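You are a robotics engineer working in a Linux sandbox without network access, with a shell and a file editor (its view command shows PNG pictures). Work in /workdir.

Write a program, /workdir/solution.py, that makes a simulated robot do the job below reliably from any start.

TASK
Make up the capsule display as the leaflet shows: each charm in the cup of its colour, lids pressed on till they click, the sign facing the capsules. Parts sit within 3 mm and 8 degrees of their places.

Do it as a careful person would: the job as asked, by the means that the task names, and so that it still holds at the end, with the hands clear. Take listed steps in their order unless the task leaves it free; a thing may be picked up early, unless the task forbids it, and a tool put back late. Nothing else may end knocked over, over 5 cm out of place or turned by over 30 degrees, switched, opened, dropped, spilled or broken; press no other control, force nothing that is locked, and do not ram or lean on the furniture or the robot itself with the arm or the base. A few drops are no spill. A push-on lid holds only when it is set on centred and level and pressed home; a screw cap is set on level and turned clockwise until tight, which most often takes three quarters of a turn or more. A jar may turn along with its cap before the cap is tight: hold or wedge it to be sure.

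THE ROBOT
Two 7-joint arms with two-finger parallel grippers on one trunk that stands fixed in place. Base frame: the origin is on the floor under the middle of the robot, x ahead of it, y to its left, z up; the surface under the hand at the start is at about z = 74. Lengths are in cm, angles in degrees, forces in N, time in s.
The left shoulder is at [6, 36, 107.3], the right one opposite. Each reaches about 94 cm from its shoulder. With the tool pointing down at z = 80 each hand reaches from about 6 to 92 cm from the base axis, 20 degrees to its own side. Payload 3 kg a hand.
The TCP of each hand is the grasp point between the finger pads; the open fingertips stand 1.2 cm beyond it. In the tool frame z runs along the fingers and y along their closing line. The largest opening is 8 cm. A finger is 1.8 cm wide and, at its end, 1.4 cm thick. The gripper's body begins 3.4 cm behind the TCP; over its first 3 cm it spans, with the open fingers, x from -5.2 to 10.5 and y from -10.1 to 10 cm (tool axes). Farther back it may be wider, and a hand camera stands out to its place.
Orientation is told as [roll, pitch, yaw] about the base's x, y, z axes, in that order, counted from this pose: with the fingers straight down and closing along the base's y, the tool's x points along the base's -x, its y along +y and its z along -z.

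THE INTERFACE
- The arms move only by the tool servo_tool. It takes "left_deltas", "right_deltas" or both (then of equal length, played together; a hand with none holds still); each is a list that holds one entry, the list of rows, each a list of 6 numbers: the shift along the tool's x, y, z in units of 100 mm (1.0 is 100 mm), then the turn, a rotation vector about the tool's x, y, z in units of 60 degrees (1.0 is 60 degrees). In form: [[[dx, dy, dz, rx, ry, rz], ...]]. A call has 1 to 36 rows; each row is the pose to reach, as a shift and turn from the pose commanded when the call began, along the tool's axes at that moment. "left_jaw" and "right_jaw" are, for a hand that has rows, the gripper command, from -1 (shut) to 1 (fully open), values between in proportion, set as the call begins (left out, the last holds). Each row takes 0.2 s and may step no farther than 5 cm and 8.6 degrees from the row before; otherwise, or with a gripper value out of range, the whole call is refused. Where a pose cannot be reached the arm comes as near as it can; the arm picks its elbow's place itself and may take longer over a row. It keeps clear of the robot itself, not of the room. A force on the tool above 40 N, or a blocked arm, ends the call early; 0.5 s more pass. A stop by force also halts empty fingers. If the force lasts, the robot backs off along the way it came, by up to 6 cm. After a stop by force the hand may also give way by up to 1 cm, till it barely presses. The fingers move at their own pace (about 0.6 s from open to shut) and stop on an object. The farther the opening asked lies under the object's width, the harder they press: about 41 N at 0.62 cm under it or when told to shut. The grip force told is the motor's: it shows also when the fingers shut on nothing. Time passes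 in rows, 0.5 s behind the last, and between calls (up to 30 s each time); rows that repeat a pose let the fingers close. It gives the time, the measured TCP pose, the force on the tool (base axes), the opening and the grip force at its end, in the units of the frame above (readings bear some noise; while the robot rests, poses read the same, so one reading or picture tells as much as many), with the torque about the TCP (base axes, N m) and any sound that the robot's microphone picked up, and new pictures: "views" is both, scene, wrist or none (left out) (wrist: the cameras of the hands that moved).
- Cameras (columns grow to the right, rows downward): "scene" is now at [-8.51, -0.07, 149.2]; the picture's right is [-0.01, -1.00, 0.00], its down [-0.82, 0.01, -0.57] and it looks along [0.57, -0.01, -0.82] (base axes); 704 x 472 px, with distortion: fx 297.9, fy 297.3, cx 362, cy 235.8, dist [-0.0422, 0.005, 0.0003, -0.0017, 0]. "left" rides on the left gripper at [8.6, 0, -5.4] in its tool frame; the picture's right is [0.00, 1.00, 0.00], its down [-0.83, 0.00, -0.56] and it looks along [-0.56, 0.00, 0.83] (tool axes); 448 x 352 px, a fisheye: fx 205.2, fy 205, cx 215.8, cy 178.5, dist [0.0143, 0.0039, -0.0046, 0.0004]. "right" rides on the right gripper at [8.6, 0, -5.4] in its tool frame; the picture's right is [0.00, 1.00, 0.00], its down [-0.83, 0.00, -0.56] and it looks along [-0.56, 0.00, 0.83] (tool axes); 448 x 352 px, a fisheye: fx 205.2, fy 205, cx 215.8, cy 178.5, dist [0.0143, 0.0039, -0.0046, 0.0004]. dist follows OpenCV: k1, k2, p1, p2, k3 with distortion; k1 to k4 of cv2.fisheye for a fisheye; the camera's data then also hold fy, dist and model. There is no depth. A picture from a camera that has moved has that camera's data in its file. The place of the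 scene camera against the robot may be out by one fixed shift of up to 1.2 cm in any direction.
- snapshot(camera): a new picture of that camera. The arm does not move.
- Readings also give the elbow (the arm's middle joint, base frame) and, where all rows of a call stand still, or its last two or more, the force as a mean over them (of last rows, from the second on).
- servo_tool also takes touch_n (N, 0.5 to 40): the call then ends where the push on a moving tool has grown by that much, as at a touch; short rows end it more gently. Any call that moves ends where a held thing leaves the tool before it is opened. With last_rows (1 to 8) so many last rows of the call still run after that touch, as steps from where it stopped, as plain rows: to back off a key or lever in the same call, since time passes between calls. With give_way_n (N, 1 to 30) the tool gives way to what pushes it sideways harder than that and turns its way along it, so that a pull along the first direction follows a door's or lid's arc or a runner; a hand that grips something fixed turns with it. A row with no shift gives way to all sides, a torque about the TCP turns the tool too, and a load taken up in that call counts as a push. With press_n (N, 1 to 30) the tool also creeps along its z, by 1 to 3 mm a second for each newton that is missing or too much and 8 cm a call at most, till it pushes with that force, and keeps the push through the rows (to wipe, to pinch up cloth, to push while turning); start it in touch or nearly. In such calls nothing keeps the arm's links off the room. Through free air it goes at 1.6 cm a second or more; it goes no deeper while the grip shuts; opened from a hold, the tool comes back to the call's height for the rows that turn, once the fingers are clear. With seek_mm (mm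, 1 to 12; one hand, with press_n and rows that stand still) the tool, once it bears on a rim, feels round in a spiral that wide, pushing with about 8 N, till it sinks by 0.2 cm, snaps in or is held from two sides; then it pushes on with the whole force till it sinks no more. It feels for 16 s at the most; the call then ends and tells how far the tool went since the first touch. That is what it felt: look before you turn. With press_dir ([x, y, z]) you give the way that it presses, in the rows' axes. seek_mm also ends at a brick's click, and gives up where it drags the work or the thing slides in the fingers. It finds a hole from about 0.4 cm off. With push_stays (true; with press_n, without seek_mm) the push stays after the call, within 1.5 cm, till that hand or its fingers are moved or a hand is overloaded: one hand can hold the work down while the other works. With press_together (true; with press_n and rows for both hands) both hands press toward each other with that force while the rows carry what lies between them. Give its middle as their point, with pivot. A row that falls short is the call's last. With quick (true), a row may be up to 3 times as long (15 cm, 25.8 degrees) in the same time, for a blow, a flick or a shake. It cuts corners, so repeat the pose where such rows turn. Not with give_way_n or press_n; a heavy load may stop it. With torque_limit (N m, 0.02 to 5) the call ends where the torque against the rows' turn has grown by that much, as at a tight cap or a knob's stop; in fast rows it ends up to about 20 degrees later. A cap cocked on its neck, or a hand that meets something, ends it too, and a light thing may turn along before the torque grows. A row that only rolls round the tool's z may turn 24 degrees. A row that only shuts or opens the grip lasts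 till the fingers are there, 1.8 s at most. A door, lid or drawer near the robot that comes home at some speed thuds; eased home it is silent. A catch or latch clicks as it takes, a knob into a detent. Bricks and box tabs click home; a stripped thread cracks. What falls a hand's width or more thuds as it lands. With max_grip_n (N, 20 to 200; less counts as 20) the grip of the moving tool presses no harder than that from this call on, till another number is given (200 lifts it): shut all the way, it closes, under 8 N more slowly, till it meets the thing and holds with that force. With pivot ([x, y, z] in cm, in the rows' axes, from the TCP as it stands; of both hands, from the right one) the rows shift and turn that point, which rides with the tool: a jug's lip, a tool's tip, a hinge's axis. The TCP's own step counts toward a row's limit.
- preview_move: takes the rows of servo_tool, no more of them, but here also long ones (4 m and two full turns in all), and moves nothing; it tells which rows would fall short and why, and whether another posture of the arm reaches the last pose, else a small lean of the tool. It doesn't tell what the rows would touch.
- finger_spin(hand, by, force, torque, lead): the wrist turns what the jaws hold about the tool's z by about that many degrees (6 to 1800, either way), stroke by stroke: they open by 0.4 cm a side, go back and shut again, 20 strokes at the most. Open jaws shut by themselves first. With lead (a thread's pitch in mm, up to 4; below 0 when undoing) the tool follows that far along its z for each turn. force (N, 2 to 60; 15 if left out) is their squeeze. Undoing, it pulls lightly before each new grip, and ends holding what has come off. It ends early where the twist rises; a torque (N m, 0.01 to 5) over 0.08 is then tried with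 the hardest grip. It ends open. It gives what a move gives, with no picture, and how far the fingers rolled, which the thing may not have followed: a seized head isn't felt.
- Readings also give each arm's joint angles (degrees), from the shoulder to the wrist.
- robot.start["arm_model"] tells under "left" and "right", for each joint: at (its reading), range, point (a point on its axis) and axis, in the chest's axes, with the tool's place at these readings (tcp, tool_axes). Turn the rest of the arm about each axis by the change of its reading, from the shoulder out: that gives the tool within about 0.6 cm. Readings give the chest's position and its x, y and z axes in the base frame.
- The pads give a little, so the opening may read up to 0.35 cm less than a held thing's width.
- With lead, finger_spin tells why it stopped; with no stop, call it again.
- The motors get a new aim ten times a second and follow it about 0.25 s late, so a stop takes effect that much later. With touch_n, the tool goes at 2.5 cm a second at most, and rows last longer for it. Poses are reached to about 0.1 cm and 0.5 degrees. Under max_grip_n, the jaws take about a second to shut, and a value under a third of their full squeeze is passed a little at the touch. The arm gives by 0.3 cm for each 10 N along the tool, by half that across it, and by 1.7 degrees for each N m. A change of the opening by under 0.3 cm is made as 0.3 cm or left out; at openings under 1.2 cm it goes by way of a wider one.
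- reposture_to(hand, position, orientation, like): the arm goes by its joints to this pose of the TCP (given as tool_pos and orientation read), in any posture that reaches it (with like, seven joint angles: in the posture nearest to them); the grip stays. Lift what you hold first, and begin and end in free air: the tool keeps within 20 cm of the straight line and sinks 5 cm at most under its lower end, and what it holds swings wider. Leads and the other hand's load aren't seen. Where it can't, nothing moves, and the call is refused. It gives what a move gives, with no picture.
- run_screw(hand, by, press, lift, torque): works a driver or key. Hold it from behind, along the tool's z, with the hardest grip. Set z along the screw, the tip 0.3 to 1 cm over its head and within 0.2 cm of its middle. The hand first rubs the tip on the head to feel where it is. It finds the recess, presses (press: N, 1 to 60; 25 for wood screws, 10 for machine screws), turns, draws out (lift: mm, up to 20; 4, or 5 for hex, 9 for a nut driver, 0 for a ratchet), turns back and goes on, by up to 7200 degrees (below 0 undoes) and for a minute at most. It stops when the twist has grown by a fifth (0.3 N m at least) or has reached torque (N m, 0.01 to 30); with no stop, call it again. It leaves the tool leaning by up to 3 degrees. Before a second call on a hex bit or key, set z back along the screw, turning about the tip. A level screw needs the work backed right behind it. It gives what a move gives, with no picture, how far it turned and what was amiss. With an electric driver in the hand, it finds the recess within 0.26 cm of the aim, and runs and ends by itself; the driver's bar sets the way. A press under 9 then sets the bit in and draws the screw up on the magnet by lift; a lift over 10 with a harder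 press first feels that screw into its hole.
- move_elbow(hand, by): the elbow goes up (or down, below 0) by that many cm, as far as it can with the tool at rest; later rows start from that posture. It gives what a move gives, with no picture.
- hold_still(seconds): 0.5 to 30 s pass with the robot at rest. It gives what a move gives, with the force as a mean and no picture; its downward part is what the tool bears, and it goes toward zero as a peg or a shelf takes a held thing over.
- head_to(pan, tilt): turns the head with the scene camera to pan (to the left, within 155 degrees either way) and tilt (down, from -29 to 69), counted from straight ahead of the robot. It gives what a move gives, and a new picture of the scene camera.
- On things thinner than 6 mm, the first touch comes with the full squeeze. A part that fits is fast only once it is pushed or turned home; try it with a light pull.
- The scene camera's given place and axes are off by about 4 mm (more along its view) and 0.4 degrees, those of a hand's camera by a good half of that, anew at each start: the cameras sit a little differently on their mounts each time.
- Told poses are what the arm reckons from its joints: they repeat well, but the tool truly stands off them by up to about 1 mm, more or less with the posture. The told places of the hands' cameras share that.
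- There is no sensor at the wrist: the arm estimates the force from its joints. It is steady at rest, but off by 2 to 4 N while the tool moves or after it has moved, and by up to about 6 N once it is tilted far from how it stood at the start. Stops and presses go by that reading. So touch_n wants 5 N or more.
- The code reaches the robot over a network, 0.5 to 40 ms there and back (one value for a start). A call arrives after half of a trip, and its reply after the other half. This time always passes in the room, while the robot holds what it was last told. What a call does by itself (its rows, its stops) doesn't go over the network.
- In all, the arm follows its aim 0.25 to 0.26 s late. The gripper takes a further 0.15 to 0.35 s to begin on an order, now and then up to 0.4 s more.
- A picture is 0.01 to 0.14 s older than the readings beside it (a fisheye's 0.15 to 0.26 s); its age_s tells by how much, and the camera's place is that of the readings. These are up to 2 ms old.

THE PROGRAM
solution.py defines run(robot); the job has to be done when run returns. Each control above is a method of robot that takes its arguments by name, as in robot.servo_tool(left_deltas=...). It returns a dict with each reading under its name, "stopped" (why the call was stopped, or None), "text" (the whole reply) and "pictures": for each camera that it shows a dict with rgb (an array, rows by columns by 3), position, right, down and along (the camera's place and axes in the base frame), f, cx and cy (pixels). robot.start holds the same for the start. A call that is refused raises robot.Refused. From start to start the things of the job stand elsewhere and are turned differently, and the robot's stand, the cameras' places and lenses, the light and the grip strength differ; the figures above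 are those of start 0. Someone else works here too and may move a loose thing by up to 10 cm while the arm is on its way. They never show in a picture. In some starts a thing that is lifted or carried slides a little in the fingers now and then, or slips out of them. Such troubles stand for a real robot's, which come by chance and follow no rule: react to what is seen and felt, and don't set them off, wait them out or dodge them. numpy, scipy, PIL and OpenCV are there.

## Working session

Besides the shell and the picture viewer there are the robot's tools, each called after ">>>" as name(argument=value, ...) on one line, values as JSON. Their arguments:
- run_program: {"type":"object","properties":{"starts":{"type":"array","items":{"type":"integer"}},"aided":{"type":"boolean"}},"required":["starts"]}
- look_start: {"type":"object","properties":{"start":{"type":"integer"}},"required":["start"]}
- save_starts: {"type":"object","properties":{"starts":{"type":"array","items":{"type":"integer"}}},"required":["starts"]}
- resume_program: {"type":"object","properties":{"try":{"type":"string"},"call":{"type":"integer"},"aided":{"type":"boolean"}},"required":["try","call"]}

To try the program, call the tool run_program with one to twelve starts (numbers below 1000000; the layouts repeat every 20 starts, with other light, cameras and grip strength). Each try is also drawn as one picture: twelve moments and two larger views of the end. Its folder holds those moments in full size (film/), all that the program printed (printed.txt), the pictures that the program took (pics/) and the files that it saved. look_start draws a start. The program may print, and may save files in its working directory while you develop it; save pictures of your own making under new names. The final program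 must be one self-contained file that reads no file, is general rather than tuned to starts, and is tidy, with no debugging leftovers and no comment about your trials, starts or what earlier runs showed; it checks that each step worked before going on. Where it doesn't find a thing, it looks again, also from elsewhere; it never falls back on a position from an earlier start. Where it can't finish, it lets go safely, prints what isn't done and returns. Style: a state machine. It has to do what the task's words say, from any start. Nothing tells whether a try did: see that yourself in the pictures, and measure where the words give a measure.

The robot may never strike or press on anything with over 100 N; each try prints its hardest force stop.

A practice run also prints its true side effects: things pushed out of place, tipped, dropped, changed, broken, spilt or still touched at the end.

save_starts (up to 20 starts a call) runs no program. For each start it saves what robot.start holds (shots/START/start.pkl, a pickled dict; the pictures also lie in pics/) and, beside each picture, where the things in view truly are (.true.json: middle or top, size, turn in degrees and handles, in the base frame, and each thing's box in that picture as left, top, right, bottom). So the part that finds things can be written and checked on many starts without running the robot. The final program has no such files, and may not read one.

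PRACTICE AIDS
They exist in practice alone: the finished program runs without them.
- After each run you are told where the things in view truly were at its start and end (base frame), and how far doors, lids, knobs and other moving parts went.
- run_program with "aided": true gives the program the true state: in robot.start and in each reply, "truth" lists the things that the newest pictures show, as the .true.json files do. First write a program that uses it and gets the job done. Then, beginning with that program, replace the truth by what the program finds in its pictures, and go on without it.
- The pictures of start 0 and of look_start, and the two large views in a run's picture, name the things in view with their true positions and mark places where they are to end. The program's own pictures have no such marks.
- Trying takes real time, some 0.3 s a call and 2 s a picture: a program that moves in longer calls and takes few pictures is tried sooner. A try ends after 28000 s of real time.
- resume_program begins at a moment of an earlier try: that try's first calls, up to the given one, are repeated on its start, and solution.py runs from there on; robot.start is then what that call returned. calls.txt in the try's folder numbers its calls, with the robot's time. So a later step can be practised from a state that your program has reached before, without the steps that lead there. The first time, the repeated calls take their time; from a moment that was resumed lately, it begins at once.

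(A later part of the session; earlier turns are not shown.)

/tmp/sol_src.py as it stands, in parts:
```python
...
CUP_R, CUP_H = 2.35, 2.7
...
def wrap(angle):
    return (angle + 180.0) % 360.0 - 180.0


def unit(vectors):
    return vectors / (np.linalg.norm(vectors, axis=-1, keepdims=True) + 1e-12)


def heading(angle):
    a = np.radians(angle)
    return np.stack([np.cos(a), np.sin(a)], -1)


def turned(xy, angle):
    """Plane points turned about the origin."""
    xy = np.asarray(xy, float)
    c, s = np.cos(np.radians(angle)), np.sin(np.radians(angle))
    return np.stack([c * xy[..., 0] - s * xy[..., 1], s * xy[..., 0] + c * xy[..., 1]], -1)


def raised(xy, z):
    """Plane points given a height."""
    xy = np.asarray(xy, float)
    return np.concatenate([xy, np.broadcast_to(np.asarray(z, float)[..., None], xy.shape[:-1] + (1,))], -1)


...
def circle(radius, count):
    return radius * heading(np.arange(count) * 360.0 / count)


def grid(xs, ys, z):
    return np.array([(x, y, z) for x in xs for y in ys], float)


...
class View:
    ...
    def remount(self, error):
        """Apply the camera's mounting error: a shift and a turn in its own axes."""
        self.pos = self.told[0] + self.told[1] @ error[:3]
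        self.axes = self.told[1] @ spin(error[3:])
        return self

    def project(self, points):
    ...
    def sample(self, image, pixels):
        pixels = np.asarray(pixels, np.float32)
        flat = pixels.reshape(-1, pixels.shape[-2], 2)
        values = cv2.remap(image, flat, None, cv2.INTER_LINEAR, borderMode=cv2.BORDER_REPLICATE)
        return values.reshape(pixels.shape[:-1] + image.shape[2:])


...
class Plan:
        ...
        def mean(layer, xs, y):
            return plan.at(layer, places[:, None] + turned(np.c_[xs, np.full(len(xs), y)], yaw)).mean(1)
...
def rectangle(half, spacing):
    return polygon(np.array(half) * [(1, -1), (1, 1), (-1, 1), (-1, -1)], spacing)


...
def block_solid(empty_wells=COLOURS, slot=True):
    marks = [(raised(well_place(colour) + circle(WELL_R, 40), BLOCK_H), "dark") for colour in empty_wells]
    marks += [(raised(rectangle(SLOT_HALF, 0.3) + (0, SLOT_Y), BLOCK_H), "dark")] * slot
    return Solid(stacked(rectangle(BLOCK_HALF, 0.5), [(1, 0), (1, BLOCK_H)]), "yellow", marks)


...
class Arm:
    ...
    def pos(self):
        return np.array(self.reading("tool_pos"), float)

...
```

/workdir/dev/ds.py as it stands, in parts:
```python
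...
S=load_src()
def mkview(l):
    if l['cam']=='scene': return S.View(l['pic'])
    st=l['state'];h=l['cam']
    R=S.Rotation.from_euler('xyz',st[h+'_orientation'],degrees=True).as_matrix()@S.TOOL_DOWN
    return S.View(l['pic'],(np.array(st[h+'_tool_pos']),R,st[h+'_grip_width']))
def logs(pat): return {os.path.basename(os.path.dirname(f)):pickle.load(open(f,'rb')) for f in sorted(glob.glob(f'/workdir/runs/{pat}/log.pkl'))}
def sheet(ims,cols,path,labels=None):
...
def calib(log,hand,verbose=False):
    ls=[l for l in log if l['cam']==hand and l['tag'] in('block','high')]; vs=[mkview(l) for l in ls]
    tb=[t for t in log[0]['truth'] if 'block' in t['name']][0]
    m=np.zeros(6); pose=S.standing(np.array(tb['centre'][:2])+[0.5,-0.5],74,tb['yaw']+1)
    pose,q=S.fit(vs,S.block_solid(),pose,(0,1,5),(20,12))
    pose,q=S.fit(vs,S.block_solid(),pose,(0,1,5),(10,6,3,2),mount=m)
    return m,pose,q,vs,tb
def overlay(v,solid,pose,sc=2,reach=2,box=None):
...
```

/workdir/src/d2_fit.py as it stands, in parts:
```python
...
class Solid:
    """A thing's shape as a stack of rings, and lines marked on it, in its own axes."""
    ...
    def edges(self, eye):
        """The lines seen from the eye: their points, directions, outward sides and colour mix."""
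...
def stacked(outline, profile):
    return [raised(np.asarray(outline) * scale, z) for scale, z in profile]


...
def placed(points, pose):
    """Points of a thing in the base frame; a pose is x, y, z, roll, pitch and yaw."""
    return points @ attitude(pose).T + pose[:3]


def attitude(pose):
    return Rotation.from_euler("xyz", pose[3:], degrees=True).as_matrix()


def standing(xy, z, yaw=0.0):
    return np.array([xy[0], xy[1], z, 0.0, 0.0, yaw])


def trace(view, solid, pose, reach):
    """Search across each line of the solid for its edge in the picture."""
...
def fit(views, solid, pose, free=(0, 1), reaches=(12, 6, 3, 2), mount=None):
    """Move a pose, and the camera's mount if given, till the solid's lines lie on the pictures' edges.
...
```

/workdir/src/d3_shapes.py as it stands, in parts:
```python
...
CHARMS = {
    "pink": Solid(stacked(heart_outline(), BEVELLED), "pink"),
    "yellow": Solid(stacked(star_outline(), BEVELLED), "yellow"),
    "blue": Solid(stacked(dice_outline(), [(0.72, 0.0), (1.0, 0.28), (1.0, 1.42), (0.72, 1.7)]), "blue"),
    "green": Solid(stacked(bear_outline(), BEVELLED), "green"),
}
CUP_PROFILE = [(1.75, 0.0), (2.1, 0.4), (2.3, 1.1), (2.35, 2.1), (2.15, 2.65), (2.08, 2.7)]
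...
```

View /workdir/v/a.png

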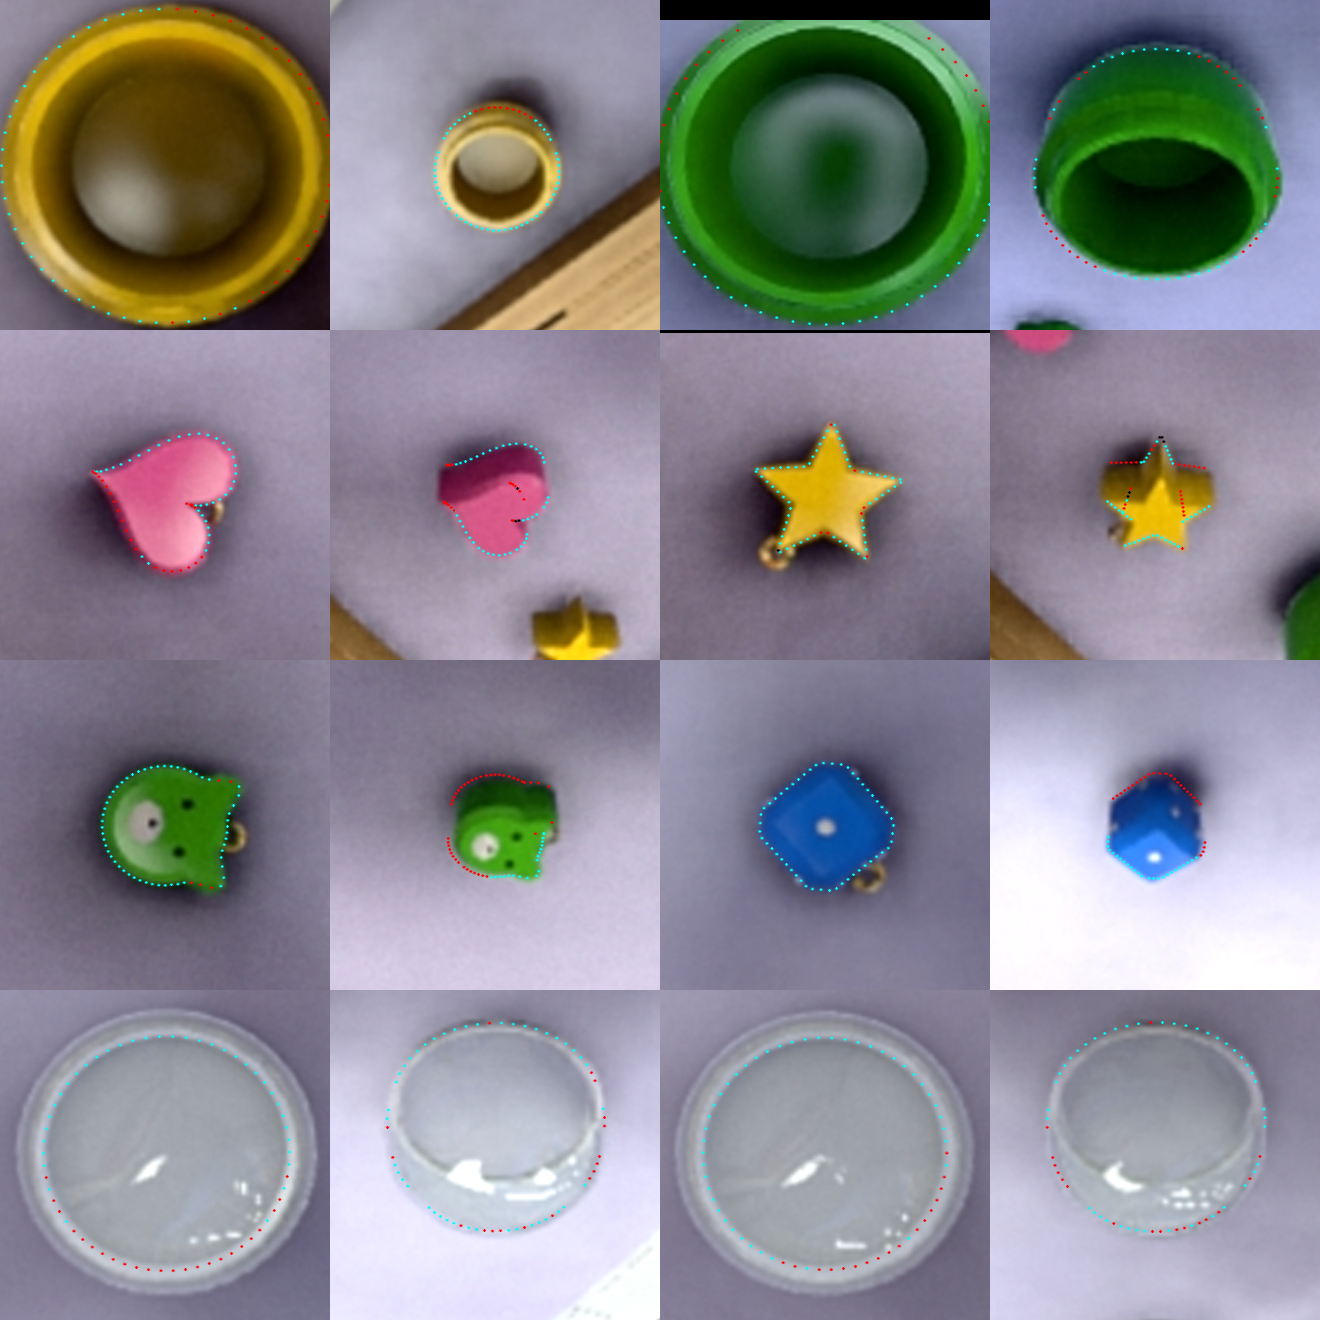

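```bash
cd /workdir && cat >> src/d2_fit.py <<'E'


def best_pose(view, solid, pose, yaws, span, gap=0.12):
    """Of these yaws, and the places within span of the pose, the one where the solid's lines stand out most."""
    shifts = grid(*[np.linspace(-span, span, 2 * round(span / gap) + 1)] * 2, 0.0)
    best = -np.inf, pose
    for yaw in yaws:
        trial, score = np.r_[pose[:5], yaw], 0.0
        for points, _, outward, mix in solid.edges((view.pos - pose[:3]) @ attitude(trial)):
            step = gap * unit(outward * (1, 1, 0))
            inside, outside = (view.sample(view.mix(mix), view.project(placed(p, trial) + shifts[:, None]))
                               for p in (points - step, points + step))
            score = score + np.cbrt(inside - outside).mean(1)
        if score.max() > best[0]:
            best = score.max(), trial + np.r_[shifts[score.argmax()], 0, 0, 0]
    return best[1]
E
cat >> src/d3_shapes.py <<'E'
MOUTH = Solid(stacked(circle(1.0, 60), CUP_PROFILE), None, [(raised(circle(1.9, 60), CUP_H), "dark")])
EYELETS = {"yellow": (5, 1.31), "blue": (4, 1.07)}   # charms that only their eyelet gives a front: sides, its place


def measure_charm(view, colour, xy, z):
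    """A charm's pose, its y towards the eyelet, and the quality of the fit."""
    pose = best_pose(view, CHARMS[colour], standing(xy, z), np.arange(0, 360, 9.0), 0.6)
    pose, quality = fit([view], CHARMS[colour], pose, (0, 1, 5), (4, 2))
    if colour in EYELETS:
        sides, place = EYELETS[colour]
        ring = raised((0, place) + 0.21 * heading(np.arange(0, 181, 15.0)), 0.7)
        poses = [pose + (0, 0, 0, 0, 0, 360.0 * k / sides) for k in range(sides)]
        gold = [-view.sample(view.tint, view.project(placed(ring, p)))[:, 1].mean() for p in poses]
        print('gold',np.sort(gold)[-2:])
        pose = poses[np.argmax(gold)]
    return pose, quality
E
cat > /tmp/a.py <<'E'
import sys; sys.path.insert(0,'/workdir/dev')
from ds import *
np.set_printoptions(precision=3,suppress=True,linewidth=200)
L=logs('00[78]_start*'); M=pickle.load(open('/workdir/dev/mounts.pkl','rb'))
CH={'heart':'pink','star':'yellow','dice':'blue','bear':'green'}
res={}; ims=[]; rr={}
for k,log in L.items():
    for i,l in enumerate(log):
        if l['tag']=='signface':
            t=[t for t in log[0]['truth'] if t['name']=='capsule sign'][0]
            v=mkview(l).remount(M[k,l['cam']]); v2=mkview(log[i+1]).remount(M[k,l['cam']])
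            pose=S.standing(t['centre'][:2],74.6,t['yaw']); out=[]
            for vs in([v],[v2],[v,v2]):
                p,q=S.fit(vs,S.SIGN,pose+[.3,-.3,0,0,0,3],(0,1,5),(12,6,3,2)); out+=[np.r_[S.turned(p[:2]-pose[:2],-t['yaw']),p[5]-pose[5],q]]
            p6,q=S.fit([v,v2],S.SIGN,p,range(6),(3,2))
            print(k,*out,p6[2:5],round(q,2))
            if len(ims)<6: ims+=[overlay(v,S.SIGN,p,2,box=110),overlay(v2,S.SIGN,p,2,box=110)]
        if not l['tag'].startswith('nadir'): continue
        t=l['thing']; n=t['name']
        v=mkview(l).remount(M[k,l['cam']]); v2=mkview(log[i+1]).remount(M[k,l['cam']])
        pose=S.standing(t['centre'][:2],74,t['yaw'])
        if 'cup' in n:
            p0=S.best_pose(v,S.MOUTH,pose+[.5,.3,0,0,0,0],[0],0.8)
            p1,q1=S.fit([v],S.MOUTH,p0,(0,1),(3,2)); p2,q2=S.fit([v2],S.MOUTH,p1,(0,1),(4,2))
            res.setdefault(n,[]).append([*(p1[:2]-pose[:2]),q1,*((p2-p1)[:2]@v2.tool[1][:2,:2]),q2])
            e=S.trace(v,S.MOUTH,p1,3); uv=v.project(S.placed(e[:,:3],p1)); rr.setdefault(0,[]).append(np.median(e[:,5]-(uv*e[:,3:5]).sum(1))*(v.pos[2]-76.7)/205)
        elif 'charm' in n:
            t0=time.time();p1,q1=S.measure_charm(v,CH[n.split()[0]],pose[:2]+[.3,-.3],74)
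            res.setdefault(n,[]).append([*(p1[:2]-pose[:2]),S.wrap(p1[5]-pose[5]),q1,time.time()-t0])
for n,r in res.items():
    r=np.array(r); print(n,len(r),'\n med',np.median(r,0),'\n mad',1.48*np.median(np.abs(r-np.median(r,0)),0),'\n max',np.abs(r-np.median(r,0)).max(0))
print(np.median(rr[0]))
sheet(ims,3,'/workdir/v/a.png')
E
python /tmp/a.py
```

```text
gold [-0.005  0.479]
gold [-0.058  0.34 ]
007_start25 [-0.104 -0.084  0.548  0.52 ] [ 0.291 -0.125  0.31   0.939] [-0.176 -0.111  0.254  0.689] [74.652  0.477 -0.722] 0.69
gold [0.032 0.425]
gold [-0.009  0.361]
008_start18 [-0.244 -0.064  0.021  0.527] [-0.07  -0.047 -0.042  1.   ] [-0.223 -0.051 -0.031  0.76 ] [74.496  0.232 -0.573] 0.79
gold [0.021 0.255]
gold [0.009 0.205]
008_start36 [ 0.194 -0.127 -1.544  0.547] [-0.267 -0.018 -0.068  0.932] [ 0.179 -0.025  0.122  0.709] [74.588 -0.621  0.84 ] 0.75
gold [0.036 0.433]
gold [-0.004  0.349]
008_start43 [0.157 0.145 0.517 0.791] [-0.241  0.231  0.395  0.959] [ 0.238  0.19  -0.055  0.736] [74.876 -0.633  1.546] 0.93
gold [0.036 0.347]
gold [0.015 0.33 ]
008_start51 [-0.062  0.098 -0.544  0.736] [ 0.044  0.049 -0.209  0.98 ] [ 0.12   0.053 -0.247  0.804] [74.366 -0.441  0.406] 0.92
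gold [0.01  0.469]
gold [-0.044  0.431]
008_start64 [-0.043  0.051 -0.257  0.527] [ 0.162  0.088 -0.413  0.98 ] [ 0.051  0.088 -0.406  0.794] [74.451  0.238 -0.481] 0.85
gold [0.014 0.295]
gold [0.009 0.273]
008_start9 [ 0.088 -0.011 -0.934  0.581] [-0.011  0.036 -0.553  0.689] [ 0.05   0.005 -0.54   0.537] [74.61  -2.156 -0.23 ] 0.74
capsule cup 28 
 med [ 0.017  0.072  0.387 -0.156 -0.074  0.55 ] 
 mad [0.134 0.188 0.079 0.159 0.13  0.173] 
 max [0.411 0.573 0.325 0.474 0.343 0.45 ]
heart charm 7 
 med [-0.039  0.079 -0.806  0.688  0.132] 
 mad [0.041 0.105 0.42  0.069 0.009] 
 max [0.127 0.13  1.021 0.188 0.044]
star charm 7 
 med [-0.015  0.07  -0.361  0.971  0.194] 
 mad [0.049 0.077 0.19  0.021 0.09 ] 
 max [0.172 0.231 0.653 0.214 0.165]
bear charm 7 
 med [0.04  0.032 2.089 0.883 0.121] 
 mad [0.12  0.094 1.618 0.049 0.013] 
 max [0.138 0.141 1.886 0.183 0.051]
dice charm 7 
 med [ 0.01  -0.028  0.509  1.     0.125] 
 mad [0.09  0.085 0.288 0.    0.035] 
 max [0.147 0.163 0.909 0.115 0.036]
-0.048904391524713944
```

View /workdir/v/a.png

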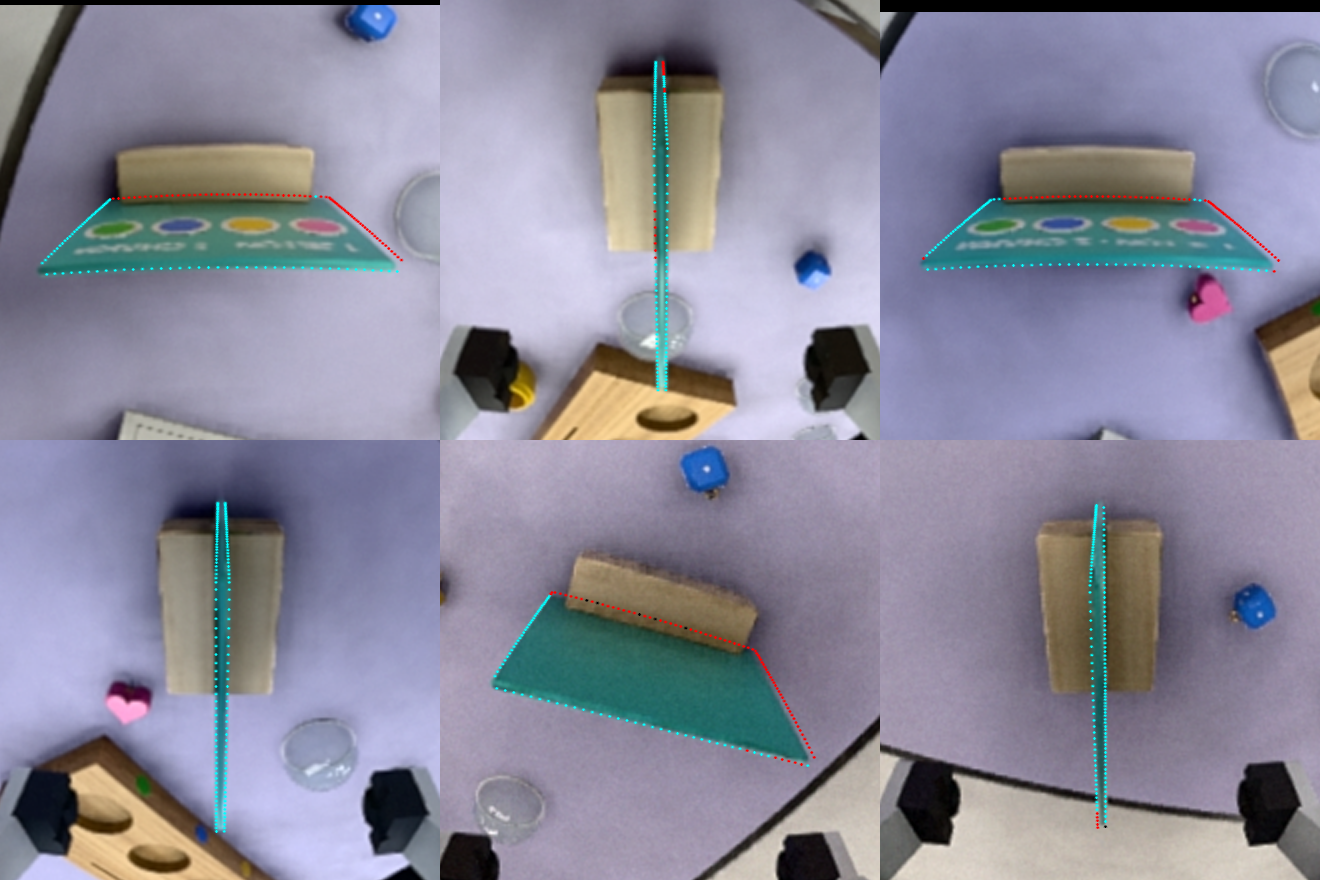

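```bash
cd /workdir && sed -i "/print('gold'/d" src/d3_shapes.py && cat > /tmp/a.py <<'E'
import sys; sys.path.insert(0,'/workdir/dev')
from ds import *
np.set_printoptions(precision=3,suppress=True,linewidth=200)
L=logs('00[78]_start*'); M=pickle.load(open('/workdir/dev/mounts.pkl','rb'))
def sign(w,h): return S.Solid([np.insert(S.rectangle((w, h / 2), 0.25) + (0, h / 2), 1, y, axis=1) for y in (.15,-.15)], "teal")
def mouth(r,z=2.7): return S.Solid(S.stacked(S.circle(1.0, 60), S.CUP_PROFILE), None, [(S.raised(S.circle(r, 60), z), "dark")])
Q={};Qc={}
for k,log in L.items():
    for i,l in enumerate(log):
        if l['tag']=='signface':
            t=[t for t in log[0]['truth'] if t['name']=='capsule sign'][0]
            v=mkview(l).remount(M[k,l['cam']]); v2=mkview(log[i+1]).remount(M[k,l['cam']])
            pose=S.standing(t['centre'][:2],74.6,t['yaw'])
            for w in(4.75,4.8,4.85,4.9,4.95,5):
              for h in (8.3,8.4,8.5):
                p,q=S.fit([v,v2],sign(w,h),pose,(0,1,5),(6,3,2)); Q.setdefault((w,h),[]).append(q)
        if l['tag']=='nadir capsule cup':
            t=l['thing']; v=mkview(l).remount(M[k,l['cam']]); pose=S.standing(t['centre'][:2],74,0); v2=mkview(log[i+1]).remount(M[k,l['cam']])
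            for r in(1.65,1.7,1.75,1.8,1.85):
                p,q=S.fit([v],mouth(r),pose,(0,1),(5,3,2)); p2,q2=S.fit([v2],mouth(r),p,(0,1),(3,2))
                e=S.trace(v,mouth(r),p,3); uv=v.project(S.placed(e[:,:3],p)); d=np.median(e[:,5]-(uv*e[:,3:5]).sum(1))*(v.pos[2]-76.7)/205
                Qc.setdefault(r,[]).append([q,d,q2,*((p2-p)[:2]@v2.tool[1][:2,:2])])
for k in Q: print(k,np.mean(Q[k]).round(2),end='; ')
print()
for k in Qc: print(k,np.median(Qc[k],0),np.min(Qc[k],0))
# block dims
R={}
for k,log in L.items():
  for h in S.HANDS:
    m,pose,q,vs,tb=calib(log,h)
    for v in vs[2:]:
        p,_=S.fit([v],S.block_solid(),pose,(0,1,5),(3,2)); e=S.trace(v,S.block_solid(),p,3); P=S.placed(e[:,:3],p); uv=v.project(P)
        d=(e[:,5]-(uv*e[:,3:5]).sum(1))*np.linalg.norm(P-v.pos,axis=1)/205
        x,y=e[:,0],e[:,1]
        for n,s in dict(endx=np.abs(x)>14.1,front=y<-5.5,back=y>5.5,slotend=(np.abs(np.abs(x)-5.12)<.01)&(np.abs(y-3.8)<.1),slotin=np.abs(y-3.61)<.01,slotout=np.abs(y-3.99)<.01,wellfront=(y<-3.5)&(y>-4.3)&(np.abs(x)<14),wellback=(y>0)&(y<.7)&(np.abs(x)<14)).items():
            if s.any(): R.setdefault(n,[]).append(np.median(d[s]))
print({n:round(np.median(r),3) for n,r in R.items()})
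E
python /tmp/a.py
```

```text
(4.75, 8.3) 0.73; (4.75, 8.4) 0.75; (4.75, 8.5) 0.79; (4.8, 8.3) 0.78; (4.8, 8.4) 0.8; (4.8, 8.5) 0.8; (4.85, 8.3) 0.79; (4.85, 8.4) 0.81; (4.85, 8.5) 0.82; (4.9, 8.3) 0.77; (4.9, 8.4) 0.8; (4.9, 8.5) 0.79; (4.95, 8.3) 0.75; (4.95, 8.4) 0.75; (4.95, 8.5) 0.74; (5, 8.3) 0.71; (5, 8.4) 0.73; (5, 8.5) 0.72; 
1.65 [ 0.404  0.064  0.367 -0.121  0.067] [ 0.291  0.027  0.033 -0.363 -0.135]
1.7 [ 0.425  0.063  0.408 -0.127  0.052] [ 0.309  0.036  0.067 -0.361 -0.113]
1.75 [ 0.449  0.046  0.5   -0.133  0.031] [ 0.333  0.029  0.1   -0.344 -0.125]
1.8 [ 1.    -0.005  0.85  -0.129  0.009] [ 0.85  -0.021  0.083 -0.239 -0.087]
1.85 [ 0.421 -0.055  0.817 -0.112 -0.022] [ 0.383 -0.075  0.083 -0.228 -0.126]
{'endx': np.float64(-0.002), 'front': np.float64(-0.011), 'back': np.float64(-0.007), 'slotend': np.float64(-0.009), 'slotin': np.float64(-0.01), 'slotout': np.float64(-0.003), 'wellfront': np.float64(0.013), 'wellback': np.float64(0.002)}
```

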